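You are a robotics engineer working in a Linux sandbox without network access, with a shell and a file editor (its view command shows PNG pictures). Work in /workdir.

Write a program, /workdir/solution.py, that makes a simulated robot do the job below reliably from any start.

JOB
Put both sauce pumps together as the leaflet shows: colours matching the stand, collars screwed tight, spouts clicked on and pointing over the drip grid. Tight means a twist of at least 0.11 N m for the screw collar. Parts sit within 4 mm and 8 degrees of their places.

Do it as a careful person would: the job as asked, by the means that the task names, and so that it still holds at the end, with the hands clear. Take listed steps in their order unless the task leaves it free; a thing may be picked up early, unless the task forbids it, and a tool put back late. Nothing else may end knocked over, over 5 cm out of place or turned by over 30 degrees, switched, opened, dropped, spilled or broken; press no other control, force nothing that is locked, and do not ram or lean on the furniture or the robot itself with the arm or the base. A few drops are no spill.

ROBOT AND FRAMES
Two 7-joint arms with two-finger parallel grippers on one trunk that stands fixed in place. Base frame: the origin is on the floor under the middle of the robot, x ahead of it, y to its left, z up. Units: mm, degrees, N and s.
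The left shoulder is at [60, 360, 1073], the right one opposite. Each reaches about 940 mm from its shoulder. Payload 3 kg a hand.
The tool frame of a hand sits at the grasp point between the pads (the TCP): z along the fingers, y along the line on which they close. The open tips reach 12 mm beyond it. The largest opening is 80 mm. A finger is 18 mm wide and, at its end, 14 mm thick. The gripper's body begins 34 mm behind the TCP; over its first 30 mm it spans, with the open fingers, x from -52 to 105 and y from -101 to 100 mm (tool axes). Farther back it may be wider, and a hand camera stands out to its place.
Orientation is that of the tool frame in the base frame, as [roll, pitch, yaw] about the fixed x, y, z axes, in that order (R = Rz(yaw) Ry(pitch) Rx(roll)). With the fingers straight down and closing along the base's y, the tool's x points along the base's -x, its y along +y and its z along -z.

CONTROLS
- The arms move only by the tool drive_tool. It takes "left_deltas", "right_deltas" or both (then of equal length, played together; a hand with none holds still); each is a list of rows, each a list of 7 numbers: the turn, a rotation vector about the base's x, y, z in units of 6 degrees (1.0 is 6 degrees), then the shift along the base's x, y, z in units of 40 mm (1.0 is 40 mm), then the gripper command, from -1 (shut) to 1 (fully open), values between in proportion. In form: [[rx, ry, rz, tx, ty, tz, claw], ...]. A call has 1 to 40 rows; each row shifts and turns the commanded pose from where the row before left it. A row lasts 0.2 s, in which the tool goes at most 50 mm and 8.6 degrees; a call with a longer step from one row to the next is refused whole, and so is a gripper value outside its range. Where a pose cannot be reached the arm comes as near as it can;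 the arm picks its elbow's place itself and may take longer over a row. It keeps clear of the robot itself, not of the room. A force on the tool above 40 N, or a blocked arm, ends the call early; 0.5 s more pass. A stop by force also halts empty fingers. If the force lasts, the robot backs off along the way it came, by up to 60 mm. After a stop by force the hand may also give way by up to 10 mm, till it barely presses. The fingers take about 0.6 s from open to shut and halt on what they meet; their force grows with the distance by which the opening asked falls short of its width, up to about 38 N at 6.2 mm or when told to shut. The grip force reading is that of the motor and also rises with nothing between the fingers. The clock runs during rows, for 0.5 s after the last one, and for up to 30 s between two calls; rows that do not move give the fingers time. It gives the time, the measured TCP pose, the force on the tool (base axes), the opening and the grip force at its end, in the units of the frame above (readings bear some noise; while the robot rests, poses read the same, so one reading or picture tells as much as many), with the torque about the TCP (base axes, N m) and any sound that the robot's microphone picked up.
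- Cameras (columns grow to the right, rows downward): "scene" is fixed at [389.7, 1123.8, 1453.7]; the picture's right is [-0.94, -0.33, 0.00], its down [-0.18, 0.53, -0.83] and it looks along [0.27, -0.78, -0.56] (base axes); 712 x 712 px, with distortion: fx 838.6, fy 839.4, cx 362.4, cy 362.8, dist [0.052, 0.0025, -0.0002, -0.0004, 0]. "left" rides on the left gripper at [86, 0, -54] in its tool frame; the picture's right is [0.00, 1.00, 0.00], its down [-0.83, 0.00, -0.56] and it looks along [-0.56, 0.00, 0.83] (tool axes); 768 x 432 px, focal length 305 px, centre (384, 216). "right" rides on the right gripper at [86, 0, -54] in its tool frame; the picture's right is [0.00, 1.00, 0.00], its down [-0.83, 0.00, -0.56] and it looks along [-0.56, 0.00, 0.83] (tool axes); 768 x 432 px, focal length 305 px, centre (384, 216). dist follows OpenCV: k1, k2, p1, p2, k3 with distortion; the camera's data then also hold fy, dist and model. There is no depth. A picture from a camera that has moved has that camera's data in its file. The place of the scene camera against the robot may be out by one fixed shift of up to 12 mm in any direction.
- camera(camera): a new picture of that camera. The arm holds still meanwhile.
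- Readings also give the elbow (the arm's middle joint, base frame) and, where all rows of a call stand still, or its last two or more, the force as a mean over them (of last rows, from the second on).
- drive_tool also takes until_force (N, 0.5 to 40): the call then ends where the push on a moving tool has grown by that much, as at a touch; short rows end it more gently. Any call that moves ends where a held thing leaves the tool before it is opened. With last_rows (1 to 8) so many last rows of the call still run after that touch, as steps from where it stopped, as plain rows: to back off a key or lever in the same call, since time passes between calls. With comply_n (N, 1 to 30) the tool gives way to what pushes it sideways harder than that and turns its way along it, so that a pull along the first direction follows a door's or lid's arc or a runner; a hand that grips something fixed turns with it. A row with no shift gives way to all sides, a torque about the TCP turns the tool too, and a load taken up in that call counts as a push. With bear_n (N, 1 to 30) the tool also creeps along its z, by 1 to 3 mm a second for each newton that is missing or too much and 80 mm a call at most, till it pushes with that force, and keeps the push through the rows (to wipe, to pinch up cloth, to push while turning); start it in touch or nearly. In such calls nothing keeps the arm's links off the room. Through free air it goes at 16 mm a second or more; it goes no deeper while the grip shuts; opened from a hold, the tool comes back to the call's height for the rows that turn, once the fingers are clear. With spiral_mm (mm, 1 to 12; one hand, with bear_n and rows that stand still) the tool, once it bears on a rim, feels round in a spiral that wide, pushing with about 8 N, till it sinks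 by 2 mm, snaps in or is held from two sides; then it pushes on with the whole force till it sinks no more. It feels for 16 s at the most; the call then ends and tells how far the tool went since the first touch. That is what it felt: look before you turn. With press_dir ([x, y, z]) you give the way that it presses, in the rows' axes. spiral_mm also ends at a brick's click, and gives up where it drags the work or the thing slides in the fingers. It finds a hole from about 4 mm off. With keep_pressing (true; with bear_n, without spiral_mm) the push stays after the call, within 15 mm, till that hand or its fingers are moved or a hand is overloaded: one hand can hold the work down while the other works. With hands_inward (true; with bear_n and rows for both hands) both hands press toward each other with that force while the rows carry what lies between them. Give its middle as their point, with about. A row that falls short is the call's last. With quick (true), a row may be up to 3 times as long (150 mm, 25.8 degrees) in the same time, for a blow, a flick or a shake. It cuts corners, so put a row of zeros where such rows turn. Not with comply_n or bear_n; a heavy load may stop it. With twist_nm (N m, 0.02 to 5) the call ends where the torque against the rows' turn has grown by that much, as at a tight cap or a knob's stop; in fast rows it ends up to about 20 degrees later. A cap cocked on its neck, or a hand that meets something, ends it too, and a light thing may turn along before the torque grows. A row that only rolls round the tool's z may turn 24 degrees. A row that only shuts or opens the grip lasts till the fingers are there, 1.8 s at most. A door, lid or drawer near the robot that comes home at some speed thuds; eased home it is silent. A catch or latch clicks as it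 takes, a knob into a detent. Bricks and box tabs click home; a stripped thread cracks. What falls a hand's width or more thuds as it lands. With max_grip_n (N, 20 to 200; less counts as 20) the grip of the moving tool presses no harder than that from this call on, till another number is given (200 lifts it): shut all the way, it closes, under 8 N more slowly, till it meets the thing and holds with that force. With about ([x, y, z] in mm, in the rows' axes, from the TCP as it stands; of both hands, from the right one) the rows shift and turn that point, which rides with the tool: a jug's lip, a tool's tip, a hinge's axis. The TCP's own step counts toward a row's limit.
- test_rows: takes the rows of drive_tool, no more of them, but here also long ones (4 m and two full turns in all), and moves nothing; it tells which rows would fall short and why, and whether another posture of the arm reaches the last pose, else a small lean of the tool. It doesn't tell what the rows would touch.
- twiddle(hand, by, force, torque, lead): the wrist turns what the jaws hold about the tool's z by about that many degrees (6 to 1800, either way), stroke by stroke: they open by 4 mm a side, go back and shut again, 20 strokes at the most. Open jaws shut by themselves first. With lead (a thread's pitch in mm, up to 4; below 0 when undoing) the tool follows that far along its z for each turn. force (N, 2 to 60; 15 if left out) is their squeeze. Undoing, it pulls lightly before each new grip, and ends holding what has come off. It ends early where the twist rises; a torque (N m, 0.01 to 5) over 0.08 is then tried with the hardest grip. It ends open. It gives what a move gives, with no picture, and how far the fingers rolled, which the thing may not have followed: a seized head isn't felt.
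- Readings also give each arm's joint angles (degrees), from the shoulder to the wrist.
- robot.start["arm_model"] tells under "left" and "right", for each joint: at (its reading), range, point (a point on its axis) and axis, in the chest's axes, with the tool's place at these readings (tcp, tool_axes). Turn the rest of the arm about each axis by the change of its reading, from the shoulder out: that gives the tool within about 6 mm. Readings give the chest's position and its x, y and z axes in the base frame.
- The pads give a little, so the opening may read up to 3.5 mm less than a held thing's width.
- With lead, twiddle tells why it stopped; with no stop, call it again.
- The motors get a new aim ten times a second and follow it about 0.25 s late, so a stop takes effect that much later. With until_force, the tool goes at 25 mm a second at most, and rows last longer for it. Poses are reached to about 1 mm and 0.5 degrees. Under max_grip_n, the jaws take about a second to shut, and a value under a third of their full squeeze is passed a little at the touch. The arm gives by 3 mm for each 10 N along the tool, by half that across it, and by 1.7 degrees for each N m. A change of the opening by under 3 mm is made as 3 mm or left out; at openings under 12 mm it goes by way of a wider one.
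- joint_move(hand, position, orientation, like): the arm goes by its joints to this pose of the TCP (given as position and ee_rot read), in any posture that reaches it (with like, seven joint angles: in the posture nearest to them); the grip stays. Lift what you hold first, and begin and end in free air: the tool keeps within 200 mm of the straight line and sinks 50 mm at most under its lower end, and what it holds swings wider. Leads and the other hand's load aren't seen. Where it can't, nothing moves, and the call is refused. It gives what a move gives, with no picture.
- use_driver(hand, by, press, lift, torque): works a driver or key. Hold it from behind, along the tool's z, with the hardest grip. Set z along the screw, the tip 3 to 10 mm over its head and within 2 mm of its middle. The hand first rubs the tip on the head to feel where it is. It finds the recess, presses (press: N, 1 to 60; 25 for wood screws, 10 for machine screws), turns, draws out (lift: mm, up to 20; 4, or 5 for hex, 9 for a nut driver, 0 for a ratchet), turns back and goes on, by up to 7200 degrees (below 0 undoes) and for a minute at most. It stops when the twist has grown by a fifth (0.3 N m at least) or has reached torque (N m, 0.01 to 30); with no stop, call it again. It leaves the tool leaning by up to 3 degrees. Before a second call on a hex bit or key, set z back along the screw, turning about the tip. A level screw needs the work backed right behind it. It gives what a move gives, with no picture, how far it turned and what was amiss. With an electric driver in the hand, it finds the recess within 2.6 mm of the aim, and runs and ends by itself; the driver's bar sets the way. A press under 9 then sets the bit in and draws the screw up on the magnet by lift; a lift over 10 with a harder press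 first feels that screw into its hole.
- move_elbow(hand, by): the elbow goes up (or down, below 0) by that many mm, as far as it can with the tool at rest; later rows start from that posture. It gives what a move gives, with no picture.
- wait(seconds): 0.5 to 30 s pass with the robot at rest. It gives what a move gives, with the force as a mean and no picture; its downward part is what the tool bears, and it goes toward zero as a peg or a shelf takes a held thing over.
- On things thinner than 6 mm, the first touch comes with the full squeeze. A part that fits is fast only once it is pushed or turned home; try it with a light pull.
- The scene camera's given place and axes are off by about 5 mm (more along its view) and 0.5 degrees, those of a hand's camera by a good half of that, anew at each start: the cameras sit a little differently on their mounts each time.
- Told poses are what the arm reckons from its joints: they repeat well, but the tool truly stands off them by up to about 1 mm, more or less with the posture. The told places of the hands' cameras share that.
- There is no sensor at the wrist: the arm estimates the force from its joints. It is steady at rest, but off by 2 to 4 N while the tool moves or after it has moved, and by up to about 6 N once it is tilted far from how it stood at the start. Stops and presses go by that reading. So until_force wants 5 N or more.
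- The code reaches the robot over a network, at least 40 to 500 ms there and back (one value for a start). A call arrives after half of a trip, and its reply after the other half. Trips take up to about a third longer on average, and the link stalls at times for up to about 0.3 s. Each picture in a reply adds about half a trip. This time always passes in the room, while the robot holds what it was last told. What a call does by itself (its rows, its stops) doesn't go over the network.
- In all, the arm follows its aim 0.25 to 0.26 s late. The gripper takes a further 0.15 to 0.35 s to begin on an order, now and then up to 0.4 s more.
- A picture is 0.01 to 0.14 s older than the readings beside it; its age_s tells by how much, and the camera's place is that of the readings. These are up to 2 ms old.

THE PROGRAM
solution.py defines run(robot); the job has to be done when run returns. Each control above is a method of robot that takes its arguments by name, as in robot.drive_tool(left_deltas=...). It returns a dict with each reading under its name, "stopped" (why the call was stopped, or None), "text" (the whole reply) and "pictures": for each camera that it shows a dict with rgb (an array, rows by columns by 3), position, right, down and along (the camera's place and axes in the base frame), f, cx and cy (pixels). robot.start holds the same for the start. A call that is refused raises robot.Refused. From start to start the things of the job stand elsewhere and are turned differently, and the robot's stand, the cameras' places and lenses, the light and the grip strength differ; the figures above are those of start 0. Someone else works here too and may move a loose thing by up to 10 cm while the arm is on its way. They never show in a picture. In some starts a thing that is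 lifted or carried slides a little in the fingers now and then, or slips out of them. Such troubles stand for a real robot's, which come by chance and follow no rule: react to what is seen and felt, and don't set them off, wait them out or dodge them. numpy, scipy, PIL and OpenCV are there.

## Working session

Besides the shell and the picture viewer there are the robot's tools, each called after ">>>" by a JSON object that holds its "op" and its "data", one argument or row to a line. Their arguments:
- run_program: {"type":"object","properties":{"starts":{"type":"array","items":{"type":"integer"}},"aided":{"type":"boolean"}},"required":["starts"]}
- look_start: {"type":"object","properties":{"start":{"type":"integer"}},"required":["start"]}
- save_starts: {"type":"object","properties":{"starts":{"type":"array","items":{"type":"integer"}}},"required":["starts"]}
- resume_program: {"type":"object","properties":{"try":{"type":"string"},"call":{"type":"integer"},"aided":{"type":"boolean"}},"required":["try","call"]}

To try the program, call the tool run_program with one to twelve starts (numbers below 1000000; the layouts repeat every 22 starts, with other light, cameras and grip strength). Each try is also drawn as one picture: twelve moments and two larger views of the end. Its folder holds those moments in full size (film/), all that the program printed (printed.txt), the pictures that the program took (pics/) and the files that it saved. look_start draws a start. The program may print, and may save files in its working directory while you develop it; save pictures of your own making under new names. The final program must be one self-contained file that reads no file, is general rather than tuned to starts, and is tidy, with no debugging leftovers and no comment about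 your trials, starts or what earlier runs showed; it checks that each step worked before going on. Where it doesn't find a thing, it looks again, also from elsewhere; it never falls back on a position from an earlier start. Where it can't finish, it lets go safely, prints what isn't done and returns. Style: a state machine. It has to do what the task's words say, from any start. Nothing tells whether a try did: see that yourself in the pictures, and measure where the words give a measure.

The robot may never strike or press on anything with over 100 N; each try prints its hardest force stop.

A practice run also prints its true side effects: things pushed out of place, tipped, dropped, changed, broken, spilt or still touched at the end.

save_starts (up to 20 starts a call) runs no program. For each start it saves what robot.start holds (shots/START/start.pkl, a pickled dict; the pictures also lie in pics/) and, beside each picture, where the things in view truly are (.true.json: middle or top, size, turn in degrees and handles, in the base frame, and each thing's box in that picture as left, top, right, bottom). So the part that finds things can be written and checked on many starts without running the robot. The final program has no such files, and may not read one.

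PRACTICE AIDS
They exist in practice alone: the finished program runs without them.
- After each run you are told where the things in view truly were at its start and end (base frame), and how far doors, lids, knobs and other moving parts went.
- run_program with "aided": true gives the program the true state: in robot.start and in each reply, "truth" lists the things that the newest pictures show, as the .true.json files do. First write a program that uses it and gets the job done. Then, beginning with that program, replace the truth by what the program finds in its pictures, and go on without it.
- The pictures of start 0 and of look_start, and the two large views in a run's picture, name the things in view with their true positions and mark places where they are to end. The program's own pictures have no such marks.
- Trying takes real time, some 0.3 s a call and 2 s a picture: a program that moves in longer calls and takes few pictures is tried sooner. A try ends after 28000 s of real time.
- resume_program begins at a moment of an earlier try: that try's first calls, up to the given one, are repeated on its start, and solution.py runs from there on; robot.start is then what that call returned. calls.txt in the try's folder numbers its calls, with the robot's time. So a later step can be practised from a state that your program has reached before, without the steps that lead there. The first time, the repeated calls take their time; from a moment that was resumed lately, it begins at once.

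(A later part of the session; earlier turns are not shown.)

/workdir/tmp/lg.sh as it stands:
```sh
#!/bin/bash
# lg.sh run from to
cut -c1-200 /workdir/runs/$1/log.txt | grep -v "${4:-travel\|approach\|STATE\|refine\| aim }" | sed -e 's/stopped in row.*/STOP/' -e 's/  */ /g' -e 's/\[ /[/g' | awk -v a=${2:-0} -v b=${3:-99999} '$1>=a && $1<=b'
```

```bash
cd /workdir && grep "inspect sesame oil spout@\|inspect soy sauce spout@" runs/022_start21/log.txt | cut -c1-170 | sed -e 's/  */ /g'; echo; grep -h "inspect .*spout@" runs/02[02]_start*/log.txt | sed -e 's/  */ /g' -e 's/\[ /[/g' | awk '{print}' | sed -e 's/.*err/err/' -e 's/<.*//' | sort -k6 | awk '{printf "%s | ", $0; if (NR%3==0) print ""}' | cut -c1-200 | head -24
```

```text
978 #503 inspect sesame oil spout@[827.3 157.2 907.5] T2.8 err[ 0.3 1.2 -0.5] T3 0.88 [ -2.7 -2.7 156.5] 0.11 <136> <137>
1026 #537 inspect soy sauce spout@[817.2 251.1 906.8] T3.4 err[ 0.2 1.1 -0.2] T4 0.89 [ 0.1 -2.2 155.8] 3.89 <144> <145>
1045 #550 inspect soy sauce spout@[816.8 251.7 906.2] T4.3 err[-0.2 1.7 -0.8] T4 0.89 [ 1.1 -2.3 155.7] 4.00 <147> <148>
1065 #563 inspect soy sauce spout@[816.6 253.6 906.4] T4.1 err[-0.4 0.6 -0.6] T4 0.91 [ 1.4 -2.3 156. ] 0.73 <150> <151>
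1070 #567 inspect sesame oil spout@[826.9 157.5 907.2] T3.9 err[-0.1 1.5 -0.8] T4 0.82 [ -3.6 -3.6 156. ] 0.51 <152> <153>
1080 #573 inspect sesame oil spout@[827.2 157.5 907.3] T3.9 err[ 0.2 1.5 -0.7] T4 0.82 [ -3.5 -3.6 156.4] 0.50 <154> <155> <156>
1096 #581 inspect sesame oil spout@[827.3 157.2 907.1] T3.6 err[ 0.3 1.2 -0.9] T4 0.83 [ -3.7 -3.7 156.4] 0.12 <157> <158> <159> <160>

err[1.2 -1.1 1. ] T3 0.79 [-0.7 -1.6 157.6] -1.38  | err[0.5 0.9 -1. ] T3 0.79 [0.6 -3.2 157.6] 1.46  | err[0.1 -0.4 -1. ] T4 0.79 [1.7 -1.5 157.4] 2.43  | 
err[0.8 -1. -0. ] T2 0.83 [1. -2.2 157.3] 0.53  | err[0.4 0.4 -1. ] T2 0.84 [-0.8 -0.5 158.3] -3.10  | err[-0.6 -0.2 -0. ] T3 0.88 [-0.4 -2.4 158. ] -2.19  | 
err[0.5 -0.2 -1.1] T3 0.90 [-0.2 -2.9 156.3] 0.95  | err[-2.4 0. -1.3] T2 0.71 [-0.3 -0.2 156.2] 4.48  | err[-0.7 -0.7 -1.7] T2 0.85 [-0.3 -2.4 157.5] -0.68  | 
err[-0.1 0.1 0.7] T3 0.88 [-0.3 -2.6 157.3] 2.18  | err[0.4 -1.6 -0.2] T3 0.82 [-0.3 0.1 157.5] 1.93  | err[-0.3 -0.2 0.2] T2 0.87 [-0.4 -1.6 156.7] 1.39  | 
err[0.7 -1. -0.7] T3 0.82 [-0.6 -0.3 157.3] 2.45  | err[0.7 0.9 -1.2] T3 0.76 [-0.6 -3.4 155.8] 0.77  | err[-0.7 0.2 -1.3] T2 0.79 [-0.8 0.1 157.9] -2.63  | 
err[5.1 1.5 -0.2] T2 0.60 [-1.4 -0. 156.8] 0.76  | err[-1.1 -0.4 -0.4] T4 0.89 [-1.4 -2.3 157.4] 0.14  | err[0.5 -1.2 -1.5] T2 0.59 [-1.6 -1.1 156.1] -3.30  | 
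err[1.7 -1.3 -4.5] T2 0.68 [-1.9 -0.6 154. ] -0.17  | err[-0.7 1.5 -0.2] T3 0.82 [-1.9 -3.6 157.5] 0.46  | err[-2.8 -0.8 0.5] T2 0.72 [-2. -0.8 157.1] -2.16  | 
err[0.9 -0.5 1.6] T3 0.69 [-2. -2.8 157.9] -2.02  | err[-0.1 0.8 -0.7] T3 0.85 [-2.2 -2. 158.5] -0.31  | err[-0.2 2.2 -0.3] T2 0.68 [-2.2 -2.5 157.8] -1.66  | 
err[4. 1.5 1.5] T2 0.59 [-2.2 0.3 157.7] 2.48  | err[0.6 0.2 -0.5] T3 0.89 [-2.4 -2. 158.5] 2.39  | err[-5.8 -0.4 -1.5] T4 0.59 [-2.6 -0.8 155.9] 1.93  | 
err[-0.3 -0.7 -0.8] T2 0.88 [-2.6 -1.3 157.8] 0.51  | err[0. 1.1 -1.1] T3 0.86 [-2.7 -2. 158.1] -0.70  | err[0.3 1.2 -0.5] T3 0.88 [-2.7 -2.7 156.5] 0.11  | 
err[0.1 0.3 -1.7] T3 0.82 [-2.7 -2.9 157.1] -4.34  | err[-0.2 -0.4 -0.5] T3 0.86 [-2.9 -1.8 157.3] -0.50  | err[-5.8 -1.2 -0.7] T4 0.55 [-2.9 0.1 156.5] 0.88  | 
err[0.3 -0.4 -0.9] T3 0.83 [-3. -3. 157.4] -0.79  | err[0.2 1.5 -0.7] T4 0.82 [-3.5 -3.6 156.4] 0.50  | err[-0.1 1.5 -0.8] T4 0.82 [-3.6 -3.6 156. ] 0.51  | 
err[0.3 1.2 -0.9] T4 0.83 [-3.7 -3.7 156.4] 0.12  | err[-0.2 -0.6 -0.7] T3 0.87 [-3.8 -0.4 156.1] -0.24  | err[-0.9 0.9 -0.2] T3 0.83 [0. -2.5 158. ] -0.48  | 
err[0.2 1.1 -0.2] T4 0.89 [0.1 -2.2 155.8] 3.89  | err[1.2 -1.1 0.2] T2 0.84 [0.3 -2. 158.1] 4.22  | err[0.4 0.6 -0.2] T2 0.86 [0.7 -1.5 157.3] 2.99  | 
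err[0.3 0.7 -0.3] T3 0.89 [0.7 -3.6 157.2] 0.74  | err[0.8 -0.5 -1.2] T3 0.84 [0.9 -2.3 158.3] -0.63  | err[0.6 0.1 -0.4] T2 0.86 [1. -1.9 158.6] 2.62  | 
err[3.5 -0.3 -1.4] T2 0.62 [1. -2. 157.5] 2.58  | err[-0. 0.4 -0.1] T3 0.89 [1. -2.8 157.7] 0.46  | err[-0.2 1.7 -0.8] T4 0.89 [1.1 -2.3 155.7] 4.00  | 
err[0.3 4.1 -0.6] T3 0.58 [1.1 -2.5 156.6] 5.27  | err[0.3 0.9 -0.6] T3 0.84 [1.1 -3.5 156.5] 2.00  | err[0.2 0.4 -0.2] T2 0.89 [1.2 -2. 157.7] 3.59  | 
err[0.5 0.7 -0.6] T3 0.91 [1.2 -2.1 157.8] -0.33  | err[0.7 -1. 0.3] T3 0.86 [1.3 -2. 158.3] -1.07  | err[-0.4 0.6 -0.6] T4 0.91 [1.4 -2.3 156. ] 0.73  | 
err[-0.6 4.2 0.4] T3 0.57 [1.6 -3.6 157.7] -0.85  | err[0.6 0.5 -0.6] T3 0.86 [1.6 -4.1 157.4] -0.60  | err[-0.3 -0.2 -0.6] T4 0.85 [1.7 -1.8 157.5] 2.44  | 
err[0.2 -0.3 -0.7] T3 0.91 [1.8 -1.1 158.7] 1.86  | err[0.2 0.1 0.1] T3 0.88 [1.8 -1.4 157.6] 2.46  | err[0.3 -0.2 -0.2] T3 0.82 [1.9 -4. 157. ] -10.38  | 
err[-0.1 0.9 0.3] T3 0.84 [2.2 -1.9 156.4] 1.10  | 
```

```bash
cd /workdir && tmp/lg.sh 022_start34 100 9999 "approach\|refine\|STATE" | cut -c1-165 | head -70
```

```text
102 #48 -> sesame oil jar@[847.6 637. 794. ] T5.2 err[1.6 -3. 1. ] T0 0.66 0.46 <23>
109 #52 closed 56.80 56
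109 #53 load sesame oil jar@[847.7 636.6 794.1] T4.9 err[0.7 -3.4 1.1] T0 56.80 <24>
116 #56 travel left [701.2 239.3 938.8] 865.00 [12.6 48.2 -1.5 62.7 -2.2 99. -6.5] 1.45 None
116 #57 load sesame oil jar@[701.7 239. 910.5] T0.2 err[2.7 1. 1.5] T5 56.80 <25>
116 #57 track [668.5 201. 739.9] -108.18 0.84
119 #59 load sesame oil jar@[702.8 238.4 862.5] T0.2 err[1.8 1.4 1.5] T5 56.60 <26>
119 #59 track [668.7 201. 740.1] -108.31 0.80
121 #61 load sesame oil jar@[702.4 238.2 845. ] T0.2 err[2.4 2.2 1. ] T4 56.60 <27>
121 #61 track [668.6 201.1 740.3] -108.25 0.74
124 #63 touch [701.9 238.8 864.8] [-0.6 0.4 0.6]
125 #64 touch [702. 238.8 864.8] [-0.5 0.6 0.7]
125 #64 inserted 42.71 [-0.5 0.6 0.7] STOP
127 #65 SETBACK the sesame oil jar did not go in
129 #67 travel left [701.8 238.5 938.8] 865.00 [12.7 48.6 -1.3 62. -2.7 99.3 -6.5] 1.48 None
129 #68 load sesame oil jar@[702. 238.1 909.8] T0.2 err[2. 1.1 0.8] T4 56.40 <28>
129 #68 track [668.9 201.1 739.9] -108.42 0.83
132 #70 load sesame oil jar@[702.1 238.7 863.2] T0.3 err[2.1 1.7 1.2] T5 56.40 <29>
132 #70 track [668.8 201. 740.2] -108.19 0.76
134 #72 load sesame oil jar@[702.9 238.9 845.1] T0.3 err[1.9 0.9 1.1] T5 56.40 <30>
134 #72 track [668.6 201.1 740.2] -108.21 0.75
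137 #74 touch [702. 238.7 864.7] [0. 0.8 1.6]
138 #75 touch [701.8 238.6 864.6] [0.3 1. 1.4]
138 #75 inserted 42.60 [0.3 1. 1.4] STOP
140 #76 SETBACK the sesame oil jar did not go in
142 #78 travel left [701.8 238.6 938.8] 865.00 [12.5 48.5 -1.1 62.1 -2.8 99.2 -6.5] 1.77 None
142 #79 load sesame oil jar@[702.1 238.9 910.3] T0.2 err[2.1 0.9 0.3] T4 56.30 <31>
142 #79 track [668.6 201.3 740. ] -108.19 0.85
146 #81 load sesame oil jar@[704.6 237.4 863.3] T0.3 err[2.6 1.4 0.3] T4 56.30 <32>
146 #81 track [668.7 201.2 740. ] -108.41 0.79
148 #83 load sesame oil jar@[704.4 238.1 844.8] T0.2 err[2.4 1.1 0.8] T4 56.30 <33>
148 #83 track [668.9 201. 740.3] -108.34 0.76
150 #85 touch [703.6 238.1 864.2] [0. 1.5 1.2]
152 #86 touch [704.1 238.1 864.1] [0.1 1.6 1. ]
152 #86 inserted 41.98 [0.1 1.6 1. ] STOP
153 #87 SETBACK the sesame oil jar did not go in
156 #89 travel left [702.2 238.5 938.8] 865.00 [12.2 48.8 -0.7 61.6 -2.7 99.5 -6.7] 1.84 None
156 #90 load sesame oil jar@[702.9 238. 910.5] T0.3 err[1.9 1. 0.5] T3 56.30 <34>
156 #90 track [668.8 201.2 740.1] -108.25 0.81
159 #92 follow 0.55 0.44 0.61 [0.62, 0.73, 0.79] [3.4 -1.4 -2. ] [-2.1 -6.3 -0.6]
159 #92 SLID
159 #92 load sesame oil jar@[704.5 237.9 860.4] T6.6 err[5.5 -0.1 -1.6] T3 56.30 <35>
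159 #92 track [668.7 201. 740.1] -108.28 0.78
161 #94 load sesame oil jar@[700.2 239.1 845.4] T0.1 err[5.2 0.1 -1.6] T9 56.30 <36>
161 #94 track [668.9 201. 740.3] -108.47 0.78
164 #96 touch [701.6 239. 867.3] [-0.8 0.5 0.3]
166 #97 touch [701.7 239.2 867.3] [-0.9 0.4 0.4]
166 #97 inserted 43.03 [-0.9 0.4 0.4] STOP
167 #98 SETBACK the sesame oil jar did not go in
168 #99 refused 3 [12.5 58.1 -1.1 45.5 -3.2 112.8 -6.6] [40.1 34.5 -5.7 103.8 -10.4 5.5 -163. ]
174 #101 travel left [674.2 -82.4 941. ] 865.00 [38.5 34.4 -4.3 103.5 -13.7 5.7 -160.6] 3.33 None
174 #102 load sesame oil jar@[674.2 -82.5 910.6] T0.0 err[-5.8 1.5 -2.4] T9 56.30 <37>
179 #104 load sesame oil jar@[674.2 -82.6 822.3] T0.0 err[-5.8 2.4 -1.7] T9 56.30 <38>
183 #106 put down [0.7 1.1 2.4] [2. -1.1 -0.6] STOP
187 #109 plan sesame oil jar@[674.7 -80.9 793. ] T0.0 err[-5.3 4.1 -31. ] T9 left 0.00 [0. 0. 74.] 0.00 0.00 False 71.00 None
197 #111 travel left [674.7 -80.9 939. ] 865.00 [36.8 46.3 -1.7 68.5 1.3 65.3 5.2] 0.20 None
198 #113 -> sesame oil jar@[675.7 -78.8 793. ] T0.0 err[-9.3 6.2 -0. ] T0 0.40 0.11 <39>
198 #113 SETBACK the sesame oil jar is no longer where it was
202 #114 travel left [430. 650. 1030.] 865.00 [-29.6 -10.6 -8.4 136.9 -1.8 53.5 -6.9] 2.06 None
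205 #115 travel right [655.6 -152.2 934.2] 865.00 [16.3 23. 3. 108.1 -1.4 49.1 -54.8] 0.83 None
208 #117 travel right [599.6 -78.4 934.2] 865.00 [23.1 19.5 4.6 113.7 -2.2 46.8 29. ] 0.27 None
211 #119 travel right [665.1 -37.6 944.6] 865.00 [28.4 30.2 -2.8 95.6 14.1 53.1 92.6] 0.75 None
218 #121 travel right [741.4 -117.1 934.2] 865.00 [19.8 39. -0.2 81.9 0.1 59. -130.5] 1.39 None
218 #122 found sesame oil jar@[685.1 -84.6 793. ] T0.0 err[0.1 0.4 -0. ] T0 0.80 0.47
218 #122 plan sesame oil jar@[685.1 -84.6 793. ] T0.0 err[0.1 0.4 -0. ] T0 left 0.01 [0. 0. 74.] 0.00 0.00 False 71.00 None
226 #123 travel right [430. -650. 1030.] 865.00 [-30.1 -10.4 -7.8 136.8 -1.7 53.5 -6.9] 1.51 None
232 #124 travel left [685.1 -84.6 939. ] 865.00 [36.1 49.3 -1.1 63.2 1.1 67.6 -174. ] 3.27 None
232 #125 -> sesame oil jar@[684.8 -84.9 793. ] T0.0 err[-0.2 0.1 -0. ] T0 0.78 0.18 <44>
234 #127 -> sesame oil jar@[685. -84.8 793. ] T0.0 err[-0. 0.2 -0. ] T0 0.62 0.31 <45>
241 #131 closed 55.80 56
```

```bash
cd /workdir && for s in 34 16 36 17; do echo == $s; grep "sesame oil jar@\|inserted\|SLID" runs/022_start$s/log.txt | awk '/inserted/{n++} n<4' | awk '/load/{k++; if (k!=1 && k%3!=1) next} {print}' | head -11 | cut -c1-140 | sed -e 's/stopped in row.*/STOP/' -e 's/  */ /g' -e 's/\[ /[/g' -e 's/sesame oil //'; done; tmp/lg.sh 022_start34 270 9999 "approach\|refine\|STATE\|track" | cut -c1-165 | head -22
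```

```text
== 34
69 #44 found jar@[845.7 641.3 792.9] T0.5 err[-0.3 1.3 -0.1] T0 0.76 0.48
69 #44 plan jar@[845.7 641.3 792.9] T0.5 err[-0.3 1.3 -0.1] T0 left 0.63 [0. 0. 74.] 30.00 30.11 False 71.00 None
99 #46 -> jar@[845.9 637.6 793.7] T3.2 err[-0.1 -2.4 0.7] T0 0.80 0.46 <22>
102 #48 -> jar@[847.6 637. 794. ] T5.2 err[1.6 -3. 1. ] T0 0.66 0.46 <23>
109 #53 load jar@[847.7 636.6 794.1] T4.9 err[0.7 -3.4 1.1] T0 56.80 <24>
121 #61 load jar@[702.4 238.2 845. ] T0.2 err[2.4 2.2 1. ] T4 56.60 <27>
125 #64 inserted 42.71 [-0.5 0.6 0.7] STOP
134 #72 load jar@[702.9 238.9 845.1] T0.3 err[1.9 0.9 1.1] T5 56.40 <30>
138 #75 inserted 42.60 [0.3 1. 1.4] STOP
148 #83 load jar@[704.4 238.1 844.8] T0.2 err[2.4 1.1 0.8] T4 56.30 <33>
152 #86 inserted 41.98 [0.1 1.6 1. ] STOP
== 16
61 #44 found jar@[934.8 594.7 791.3] T10.6 err[-0.2 1.7 -0.7] T10 0.76 0.57
113 #59 SLID
120 #64 plan jar@[934.8 594.7 791.3] T10.6 err[-0.2 1.7 -0.7] T10 left 5.89 [0. 24. 80.] 75.00 65.09 False 71.00 None
132 #68 -> jar@[933.2 593.6 791. ] T9.7 err[-1.8 0.6 -1. ] T10 0.84 0.33 <27>
134 #70 -> jar@[933.3 593.7 791.1] T9.7 err[-1.7 0.7 -0.9] T10 0.80 0.21 <28>
140 #75 load jar@[933.3 594.2 791.1] T9.6 err[-1.7 1.2 -0.9] T10 55.80 <29>
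150 #83 load jar@[701. 204.2 844.9] T0.2 err[-2. 1.2 -1.1] T1 55.80 <32>
154 #86 inserted 41.00 [0.7 -0.3 0.3] STOP
157 #90 SLID
162 #94 load jar@[701.1 204.6 845.8] T0.1 err[-0.9 0.6 -1.2] T1 55.80 <35>
165 #97 inserted 40.78 [-0.6 0.6 0.8] STOP
== 36
66 #44 found jar@[938.6 339.8 785. ] T0.0 err[1.6 -0.2 0. ] T0 0.82 0.55
66 #44 plan jar@[938.6 339.8 785. ] T0.0 err[1.6 -0.2 0. ] T0 left 1.75 [0. 12.2 78. ] 37.00 37.00 False 71.00 None
93 #46 -> jar@[937.7 339.1 785. ] T0.0 err[0.7 -0.9 0. ] T0 0.86 0.42 <22>
96 #48 -> jar@[937.6 339.1 785. ] T0.0 err[0.6 -0.9 0. ] T0 0.65 0.40 <23>
102 #53 load jar@[937.7 339.6 784.9] T0.1 err[-0.3 -0.4 -0.1] T0 55.70 <24>
117 #62 load jar@[687. 251.6 844.9] T0.1 err[0. -0.4 -0.1] T0 55.70 <27>
122 #65 inserted 41.09 [-0.2 -0.2 2.2] STOP
130 #73 load jar@[689.1 251.7 844.7] T0.1 err[1.1 -0.3 -0.3] T2 55.70 <30>
134 #76 inserted 39.29 [-0.3 1.3 1.1] STOP
138 #80 SLID
144 #84 load jar@[690.3 252.1 844. ] T0.4 err[0.3 -0.9 0. ] T1 55.70 <33>
== 17
58 #44 found jar@[952.6 553.7 790.5] T6.9 err[0.6 1.7 0.5] T7 0.77 0.61
144 #72 plan jar@[952.6 553.7 790.5] T6.9 err[0.6 1.7 0.5] T7 left 3.47 [0. 24. 80.] 52.00 46.73 False 71.00 None
154 #74 -> jar@[950.7 551.9 790.1] T10.8 err[-1.3 -0.1 0.1] T7 0.71 0.47 <34>
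156 #76 -> jar@[951. 551. 789.9] T10.5 err[-1. -1. -0.1] T7 0.62 0.52 <35>
162 #81 load jar@[951.8 550.9 789.9] T10.4 err[-0.2 -0.1 -0.1] T7 56.00 <36>
172 #89 load jar@[732.7 201.9 845.1] T0.3 err[-1.3 -0.1 0.1] T4 56.00 <39>
176 #92 inserted 36.97 [0. -0.7 -1.9] STOP
180 #96 SLID
184 #100 load jar@[731.7 201.9 845. ] T0.2 err[0.7 0.9 -1. ] T1 56.00 <42>
190 #103 inserted -0.42 [0.3 -0.8 -0.7] STOP
200 #112 inspect jar@[734.2 202.4 792.6] T0.8 err[1.2 -0.6 -0.4] T0 0.84 [1.1 1.2 7.9] -179.62 <43> <44>
272 #151 travel left [702.6 249.4 923.8] 865.00 [4.7 27.4 5.6 102.9 -3.1 50.1 -78.3] 2.33 None
272 #152 inspect sesame oil jar@[701.1 240.9 793.2] T0.4 err[-0.9 0.9 0.2] T0 0.85 [-1.1 0.4 7.8] 0.29 <50> <51>
272 #152 plan soy sauce jar@[811.9 -272.9 790.4] T6.3 err[-0.1 -1.9 0.4] T7 right 0.31 [0. 0. 74.] 10.00 5.77 False 71.00 None
279 #153 travel left [430. 650. 1030.] 865.00 [-30.6 -10.4 -7.2 136.6 -1.7 53.8 -6.8] 1.01 None
283 #154 travel right [811.8 -276.1 943.2] 865.00 [7.7 51.9 -1.7 56.9 -0.2 76.9 -50.6] 1.06 None
283 #155 -> soy sauce jar@[812.3 -271.1 790.2] T7.0 err[0.3 -0.1 0.2] T7 0.87 0.16 <52>
285 #157 -> soy sauce jar@[812.4 -271.3 790.6] T6.8 err[0.4 -0.3 0.6] T7 0.79 0.32 <53>
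292 #161 closed 55.80 56
292 #162 load soy sauce jar@[812.7 -271.1 790.6] T6.9 err[0.7 0.9 0.6] T7 55.80 <54>
299 #165 travel right [673. 151.9 939.3] 865.00 [45.3 54.3 -6.6 55.9 -3.5 65.2 -119.3] 1.35 None
299 #166 load soy sauce jar@[672.6 152.3 910.6] T0.3 err[-0.4 1.3 0.6] T1 55.80 <55>
302 #168 load soy sauce jar@[673.2 152.8 862.3] T0.2 err[-0.8 0.8 0.3] T1 55.80 <56>
304 #170 load soy sauce jar@[673.4 152.2 846.8] T0.2 err[-0.6 1.2 0.8] T1 55.80 <57>
309 #172 touch [674. 152. 823.8] [-0.3 0.8 1.6]
310 #173 inserted -0.60 [-0.7 0.8 6. ] None
320 #178 travel right [430. -650. 1030.] 865.00 [-30.3 -10.5 -7.7 136.8 -1.7 53.8 -6.9] 1.36 None
323 #179 travel left [665.5 154.7 924.8] 865.00 [15.1 25.2 3.9 106.2 -2. 48.8 5. ] 0.42 None
326 #181 travel left [674.2 160.7 924.8] 865.00 [13.7 26.2 4.8 104.7 -3. 49.3 -70.1] 2.03 None
326 #182 inspect soy sauce jar@[673.2 151.7 792.6] T0.2 err[-0.8 0.7 -0.4] T0 0.83 [0.6 0.7 7.4] -179.63 <58> <59>
326 #182 plan barrel@[828.9 349.3 793. ] T0.0 err[-0.1 0.3 0. ] T0 left 0.03 [0. 0. 101.9] 0.00 0.00 False 41.00 None
332 #183 travel left [828.9 349.3 966.9] 865.00 [0.2 48.6 1. 60.1 -0.7 71.5 88.4] 1.91 None
332 #184 -> barrel@[828.3 348.3 793. ] T0.0 err[-0.7 -0.7 0. ] T0 0.79 0.29 <60>
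```

```bash
cd /workdir && wc -l src/*.py && ls runs | tail -5 && ls
```

```text
    11 src/a_head.py
   226 src/b_geometry.py
    43 src/c_shapes.py
    73 src/d_kinematics.py
   219 src/e_views.py
   315 src/f_finding.py
   158 src/g_kinds.py
   222 src/h_planning.py
   337 src/i_scene.py
   134 src/j_arm.py
   403 src/k_job.py
  2141 total
022_start21
022_start22
022_start34
022_start36
022_start41
build.py
dev.py
devlib.py
pics
runs
shots
solution.py
src
start0
tmp
```

```bash
cd /workdir && cat src/a_head.py src/b_geometry.py src/c_shapes.py src/d_kinematics.py
```

```text
"""Assembles two sauce pumps on their stand with a two-armed robot."""
import collections
import itertools

import cv2
import numpy as np
from scipy import ndimage
from scipy.spatial.transform import Rotation

X, Y, Z = np.eye(3)
HANDS = ("left", "right")


# --------------------------------------------------------------------------
# Poses and convex solids
# --------------------------------------------------------------------------

def unit(v):
    v = np.asarray(v, float)
    return v / np.maximum(np.linalg.norm(v, axis=-1, keepdims=True), 1e-12)


def turn(axis, degrees):
    return Rotation.from_rotvec(np.asarray(axis, float) * degrees, degrees=True).as_matrix()


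def rotation_vector(matrix):
    return Rotation.from_matrix(matrix).as_rotvec(degrees=True)


def angle_between(a, b):
    return float(np.degrees(np.arccos(np.clip(unit(a) @ unit(b), -1, 1))))


def align(a, b):
    """The smallest rotation that takes direction a to direction b."""
    return turn(unit(np.cross(a, b)), angle_between(a, b))


def heading(v):
    return float(np.degrees(np.arctan2(v[1], v[0])))


def wrap(degrees):
    return (degrees + 180) % 360 - 180


def grid(*spans):
    return np.array(list(itertools.product(*spans)), float)


def across(axis):
    u = unit(np.cross(axis, X if abs(axis[0]) < 0.9 else Y))
    return u, np.cross(axis, u)


class Pose:
    def __init__(self, position=(0, 0, 0), rotation=np.eye(3)):
        self.p = np.array(position, float)
        self.R = np.array(rotation, float)

    def __matmul__(self, other):
        return Pose(self(other.p), self.R @ other.R)

    def __call__(self, points):
        return np.asarray(points, float) @ self.R.T + self.p

    def local(self, points):
        return (np.asarray(points, float) - self.p) @ self.R

    def inverse(self):
        return Pose(-self.R.T @ self.p, self.R.T)

    def shifted(self, shift):
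        return Pose(self.p + shift, self.R)

    def turned(self, rotation, about):
        return Pose(about + rotation @ (self.p - about), rotation @ self.R)

    @property
    def axis(self):
        return self.R[:, 2]


def placed(points, places, rotations):
    """The points of one body at each of many poses."""
    return points @ rotations.transpose(0, 2, 1) + places[:, None]


def line(a, b, step):
    """Evenly spaced samples of a straight edge: rows of point and tangent."""
    a, b = np.asarray(a, float), np.asarray(b, float)
    count = max(2, round(np.linalg.norm(b - a) / step + 0.01))
    share = (np.arange(count)[:, None] + 0.75) / (count + 0.5)
    return np.hstack([a + share * (b - a), np.tile(unit(b - a), (count, 1))])


def polygon(corners, step):
    return np.vstack([line(a, b, step) for a, b in zip(corners, np.roll(corners, -1, 0))])


def rectangle(x, y, z, step):
    return polygon([(x[0], y[0], z), (x[1], y[0], z), (x[1], y[1], z), (x[0], y[1], z)], step)


def circle(centre, axis, radius, step):
    u, v = across(axis)
    angles = np.linspace(0, 2 * np.pi, max(10, round(2 * np.pi * radius / step)), endpoint=False)[:, None]
    return np.hstack([centre + radius * (np.cos(angles) * u + np.sin(angles) * v),
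                      np.cos(angles) * v - np.sin(angles) * u])


class Solid:
    """A convex body, bounded by the planes normals . p <= offsets."""

    def __init__(self, normals, corners):
        self.normals = unit(normals)
        self.corners = np.asarray(corners, float)
        self.offsets = (self.corners @ self.normals.T).max(0)

    def distance(self, points):
        return (points @ self.normals.T - self.offsets).max(-1)

    def hides(self, eye, points, grow):
        room = self.offsets + grow - self.normals @ eye
        rate = (points - eye) @ self.normals.T
        share = room / np.where(np.abs(rate) < 1e-9, 1e-9, rate)
        enter = np.where(rate < -1e-9, share, 0).max(1)
        leave = np.where(rate >= -1e-9, share, 1).min(1)
        return np.maximum(enter, 0) < np.minimum(leave, 1)

    def cores(self):
        """Points inside across which the fingers may close."""
        return self.corners.mean(0)[None]

    def edges(self, step):
        return np.zeros((0, 6))

    def limbs(self, eye, step):
        """The outlines of curved faces, which depend on the eye's place."""
        return np.zeros((0, 6))


class Box(Solid):
    def __init__(self, x, y, z):
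        self.spans = x, y, z
        super().__init__(np.vstack([np.eye(3), -np.eye(3)]), grid(x, y, z))

    def cores(self):
        return grid(*({min(low + 11, (low + high) / 2), (low + high) / 2, max(high - 11, (low + high) / 2)}
                      for low, high in self.spans))

    def edges(self, step):
        x, y, z = self.spans
        return np.vstack([rectangle(x, y, level, step) for level in z]
                         + [line((a, b, z[0]), (a, b, z[1]), step) for a in x for b in y])


class Round(Solid):
    """A cylinder or the frustum of a cone, between two points or two heights."""

    def __init__(self, start, end, radius, end_radius=None, rims=(0, 1)):
        self.ends = [np.array(e, float) if np.ndim(e) else e * Z for e in (start, end)]
        self.radii = radius, radius if end_radius is None else end_radius
        self.rims = rims
        self.axis = unit(self.ends[1] - self.ends[0])
        self.slope = (self.radii[0] - self.radii[1]) / np.linalg.norm(self.ends[1] - self.ends[0])
        u, v = across(self.axis)
        angles = np.radians(np.arange(0, 360, 11.25))[:, None]
        spokes = np.cos(angles) * u + np.sin(angles) * v
        super().__init__(np.vstack([spokes[1::2] + self.slope * self.axis, self.axis, -self.axis]),
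                         np.vstack([e + r * spokes[::2] for e, r in zip(self.ends, self.radii)]))

    def cores(self):
        return np.linspace(*self.ends, 5)[1:4]

    def edges(self, step):
        return np.vstack([np.zeros((0, 6))]
                         + [circle(self.ends[i], self.axis, self.radii[i], step) for i in self.rims])

    def limbs(self, eye, step):
        offset = eye - self.ends[0]
        height = offset @ self.axis
        radial = offset - height * self.axis
        cosine = (self.radii[0] - self.slope * height) / max(np.linalg.norm(radial), 1e-6)
        if abs(cosine) >= 1:
            return np.zeros((0, 6))
        u = unit(radial)
        v = np.cross(self.axis, u) * np.sqrt(1 - cosine ** 2)
        return np.vstack([line(self.ends[0] + self.radii[0] * s, self.ends[1] + self.radii[1] * s, step)
                          for s in (cosine * u + v, cosine * u - v)])


class Sphere(Solid):
    def __init__(self, centre, radius):
        self.centre, self.radius = np.array(centre, float), radius
        spokes = unit([s for s in itertools.product((-1, 0, 1), repeat=3) if any(s)])
        super().__init__(spokes, self.centre + radius * spokes)
        self.offsets -= 0.12 * radius

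    def distance(self, points):
        return np.linalg.norm(points - self.centre, axis=-1) - self.radius

    def limbs(self, eye, step):
        sine = self.radius / np.linalg.norm(eye - self.centre)
        toward = unit(eye - self.centre)
        return circle(self.centre + self.radius * sine * toward, toward,
                      self.radius * np.sqrt(1 - sine ** 2), step)


class Shape:
    """A thing's solids, and the further edges (marks) that show on their faces."""

    def __init__(self, solids, step, marks=(), plain=()):
        self.solids = list(solids) + list(plain)
        self.outlined = list(solids)
        self.step = step
        self.edges = np.vstack([s.edges(step) for s in solids] + list(marks))
        self.corners = np.vstack([s.corners for s in self.solids])
        self.middle = (self.corners.min(0) + self.corners.max(0)) / 2
        self.radius = np.linalg.norm(self.corners - self.middle, axis=1).max()

    def distance(self, points):
        return np.min([s.distance(points) for s in self.solids], 0)

    def hides(self, eye, points, grow):
        rays = unit(points - eye)
        near = np.linalg.norm(np.cross(rays, self.middle - eye), axis=1) < self.radius + 2 * abs(grow)
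        hidden = np.zeros(len(points), bool)
        if near.any():
            hidden[near] = np.any([s.hides(eye, points[near], grow) for s in self.solids], 0)
        return hidden

    def outline(self, eye):
        """The edge samples that an eye (in the thing's frame) can see."""
        samples = np.vstack([self.edges] + [s.limbs(eye, self.step) for s in self.outlined])
        return samples[~self.hides(eye, samples[:, :3], -0.12)]


# --------------------------------------------------------------------------
# The things' shapes (mm; the origin is at the foot, z runs up the axis)
# --------------------------------------------------------------------------

TABLE = 740.0
MAT = TABLE + 8
POCKET_X, POCKET_Y = 46.0, 20.0
HOLDERS = ((100, 60, 18.5, 14.5, 84), (-5, 90, 8, 5.25, 14), (-5, 0, 13, 9, 20), (-5, -90, 14, 10, 20))


def span(half, middle=0):
    return middle - half, middle + half


def rack_shape(side):
    holders = [Box(span(outer, x), span(outer, side * y), (8, top)) for x, y, outer, _, top in HOLDERS]
    mouths = [rectangle(span(inner, x), span(inner, side * y), top, 6) for x, y, _, inner, top in HOLDERS]
    return Shape([Box(span(165), span(145), (0, 8))] + holders, 8, mouths)


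RACKS = rack_shape(1), rack_shape(-1)
STAND = Shape([Box(span(95), (-30, 70), (0, 50)), Box(span(95), (-70, -30), (0, 6))], 5,
              [rectangle(span(28.75, x), span(36, POCKET_Y), 50, 4) for x in span(POCKET_X)]
              + [rectangle(span(36, x), (-30, -20), 50.01, 5) for x in span(POCKET_X)])
LEAFLET = Shape([Solid([X, -X, -Z, (0, 265, 58), (0, -265, 130)],
                       [(x, y, z) for x in span(210) for y, z in ((-92, 0), (96, 0), (38, 265))])], 10,
                [polygon([(-210, -92, 0), (210, -92, 0), (210, 38, 265), (-210, 38, 265)], 10)])
JAR = Shape([Box(span(28), span(35), (1.5, 90))], 4,
            [rectangle(span(25.7), span(32.7), 90, 4)]
            + [polygon([(-22.5, y, 53), (22.5, y, 53), (22.5, y, 80), (-22.5, y, 80)], 4) for y in span(35)],
            plain=[Box(span(26), span(33), (0, 1.5))])
BARREL = Shape([Round(0, 28, 4.5), Round(28, 34, 4.5, 13.2, rims=(1,)), Round(34, 74.4, 13.2, rims=()),
                Box(span(28), span(35), (78.4, 88)), Round(88, 106, 13, rims=(1,))], 2.5,
               [circle(106 * Z, Z, 9.7, 2.5)], plain=[Box(span(25), span(32), (74.4, 78.4))])
BALL = Shape([Sphere((0, 0, 7), 7)], 1.5)
SPRING = Shape([Round(0, 34, 7.6)], 1.5)
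PLUNGER = Shape([Round(0, 16, 8.3), Round(16, 61.7, 4.85, rims=()), Round(61.7, 63.5, 4.85, 3.6, rims=(1,))], 1.5)
COLLAR = Shape([Round(0, 18.7, 18.3)], 2, [circle(18.7 * Z, Z, 4.8, 1.5), circle(0 * Z, Z, 14.5, 2)])
SPOUT = Shape([Round(0, 20.4, 14), Round(20.4, 22, 14, 12.5, rims=()),
               Round((0, -12, 15.8), (0, -58, 15.8), 3.75, rims=()),
               Round((0, -58, 15.8), (0, -64, 6.7), 3.75, rims=(1,))], 2, [circle(0 * Z, Z, 5, 1.5)])


# --------------------------------------------------------------------------
# The arms' kinematics
# --------------------------------------------------------------------------

SHOULDERS = {"left": np.array([60.0, 360, 1073]), "right": np.array([60.0, -360, 1073])}
JOINT_SIGNS = {"left": np.array([-1, 1, -1, 1, -1, 1, -1]), "right": np.ones(7)}
JOINT_RANGES = np.array([(-164, 164), (-99, 99), (-164, 164), (6, 174), (-164, 164), (-33, 179), (-209, 119)])
UPPER_ARM, FOREARM, WRIST = np.array([(82.5, 0, 316), (-82.5, 0, 384), (-88, 0, 207)])
LONGEST_STRETCH = 715.0
DOWN = np.diag([-1.0, 1, -1])


def turns(axis, radians):
    """A stack of rotations about the y (1) or the z (2) axis."""
    i, j = (axis + 1) % 3, (axis + 2) % 3
    out = np.zeros(np.shape(radians) + (3, 3))
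    out[..., axis, axis] = 1
    out[..., i, i] = out[..., j, j] = np.cos(radians)
    out[..., j, i] = np.sin(radians)
    out[..., i, j] = -out[..., j, i]
    return out


def forward(hand, joints):
    """Elbows, wrists, the wrists' hinge axes and the tool's places and rotations for rows of joint angles."""
    q = np.radians(joints * JOINT_SIGNS[hand]).T
    upper = turns(2, q[0]) @ turns(1, q[1]) @ turns(2, q[2])
    lower = upper @ turns(1, q[3])
    end = lower @ turns(2, q[4]) @ turns(1, q[5])
    elbow = SHOULDERS[hand] + upper @ UPPER_ARM
    wrist = elbow + lower @ FOREARM
    return elbow, wrist, end[..., 1], wrist + end @ WRIST, end @ turns(2, q[6])


def postures(hand, places, rotations):
    """For each tool pose the most comfortable joint angles and their strain (infinite if out of reach)."""
    rolls = np.radians(np.arange(-199, 110, 4.0)) * JOINT_SIGNS[hand][6]
    reach = np.einsum("nij,ni->nj", rotations, places - SHOULDERS[hand])
    wrist = np.einsum("kij,nj->nki", turns(2, rolls), reach) - WRIST
    stretch = np.linalg.norm(wrist, axis=2)
    a, b = np.linalg.norm(UPPER_ARM), np.linalg.norm(FOREARM)
    slant, bend = np.arctan2(UPPER_ARM[0], UPPER_ARM[2]), np.arctan2(FOREARM[0], FOREARM[2])
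    q4 = slant - bend + np.arccos(np.clip((stretch ** 2 - a * a - b * b) / (2 * a * b), -1, 1))
    side, ahead = a * np.sin(slant - q4) + FOREARM[0], a * np.cos(slant - q4) + FOREARM[2]
    pose, roll = np.nonzero((stretch < LONGEST_STRETCH) & (np.abs(wrist[..., 1]) < np.abs(side)))
    pose, roll = np.tile(pose, 2), np.tile(roll, 2)
    wrist, stretch, q4, side, ahead = (v[pose, roll] for v in (wrist, stretch, q4, side, ahead))
    q5 = np.arcsin(-wrist[:, 1] / side)
    q5[len(q5) // 2:] = np.pi - q5[len(q5) // 2:]
    q6 = np.arctan2(side * np.cos(q5), ahead) - np.arctan2(wrist[:, 0], wrist[:, 2])
    upper = rotations[pose] @ turns(2, -rolls[roll]) @ turns(1, -q6) @ turns(2, -q5) @ turns(1, -q4)
    flip = np.where(upper[:, 2, 0] > 0, -1, 1)
    joints = wrap(np.degrees(np.stack([np.arctan2(flip * upper[:, 1, 2], flip * upper[:, 0, 2]),
                                       flip * np.arccos(np.clip(upper[:, 2, 2], -1, 1)),
                                       np.arctan2(flip * upper[:, 2, 1], -flip * upper[:, 2, 0]),
                                       q4, q5, q6, q6], 1)))
    joints[:, 6] = np.degrees(rolls[roll])
    joints *= JOINT_SIGNS[hand]
    room = np.minimum(joints - JOINT_RANGES[:, 0], JOINT_RANGES[:, 1] - joints)
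    strain = (4 * upper[:, 2, 1] ** 2 + (joints[:, 2] / 120) ** 2 + (joints[:, 4] / 90) ** 2
              + (np.maximum(stretch - 670, 0) / 35) ** 4 + (np.maximum(28 - room, 0) ** 2).sum(1) / 500)
    strain[(room.min(1) < 8) | (upper[:, 2] @ UPPER_ARM < -100)] = np.inf
    order = np.argsort(-strain)
    best, least = np.zeros((len(places), 7)), np.full(len(places), np.inf)
    best[pose[order]], least[pose[order]] = joints[order], strain[order]
    return best, least


def posture(hand, pose):
    joints, strain = postures(hand, pose.p[None], pose.R[None])
    return joints[0] if np.isfinite(strain[0]) else None
```

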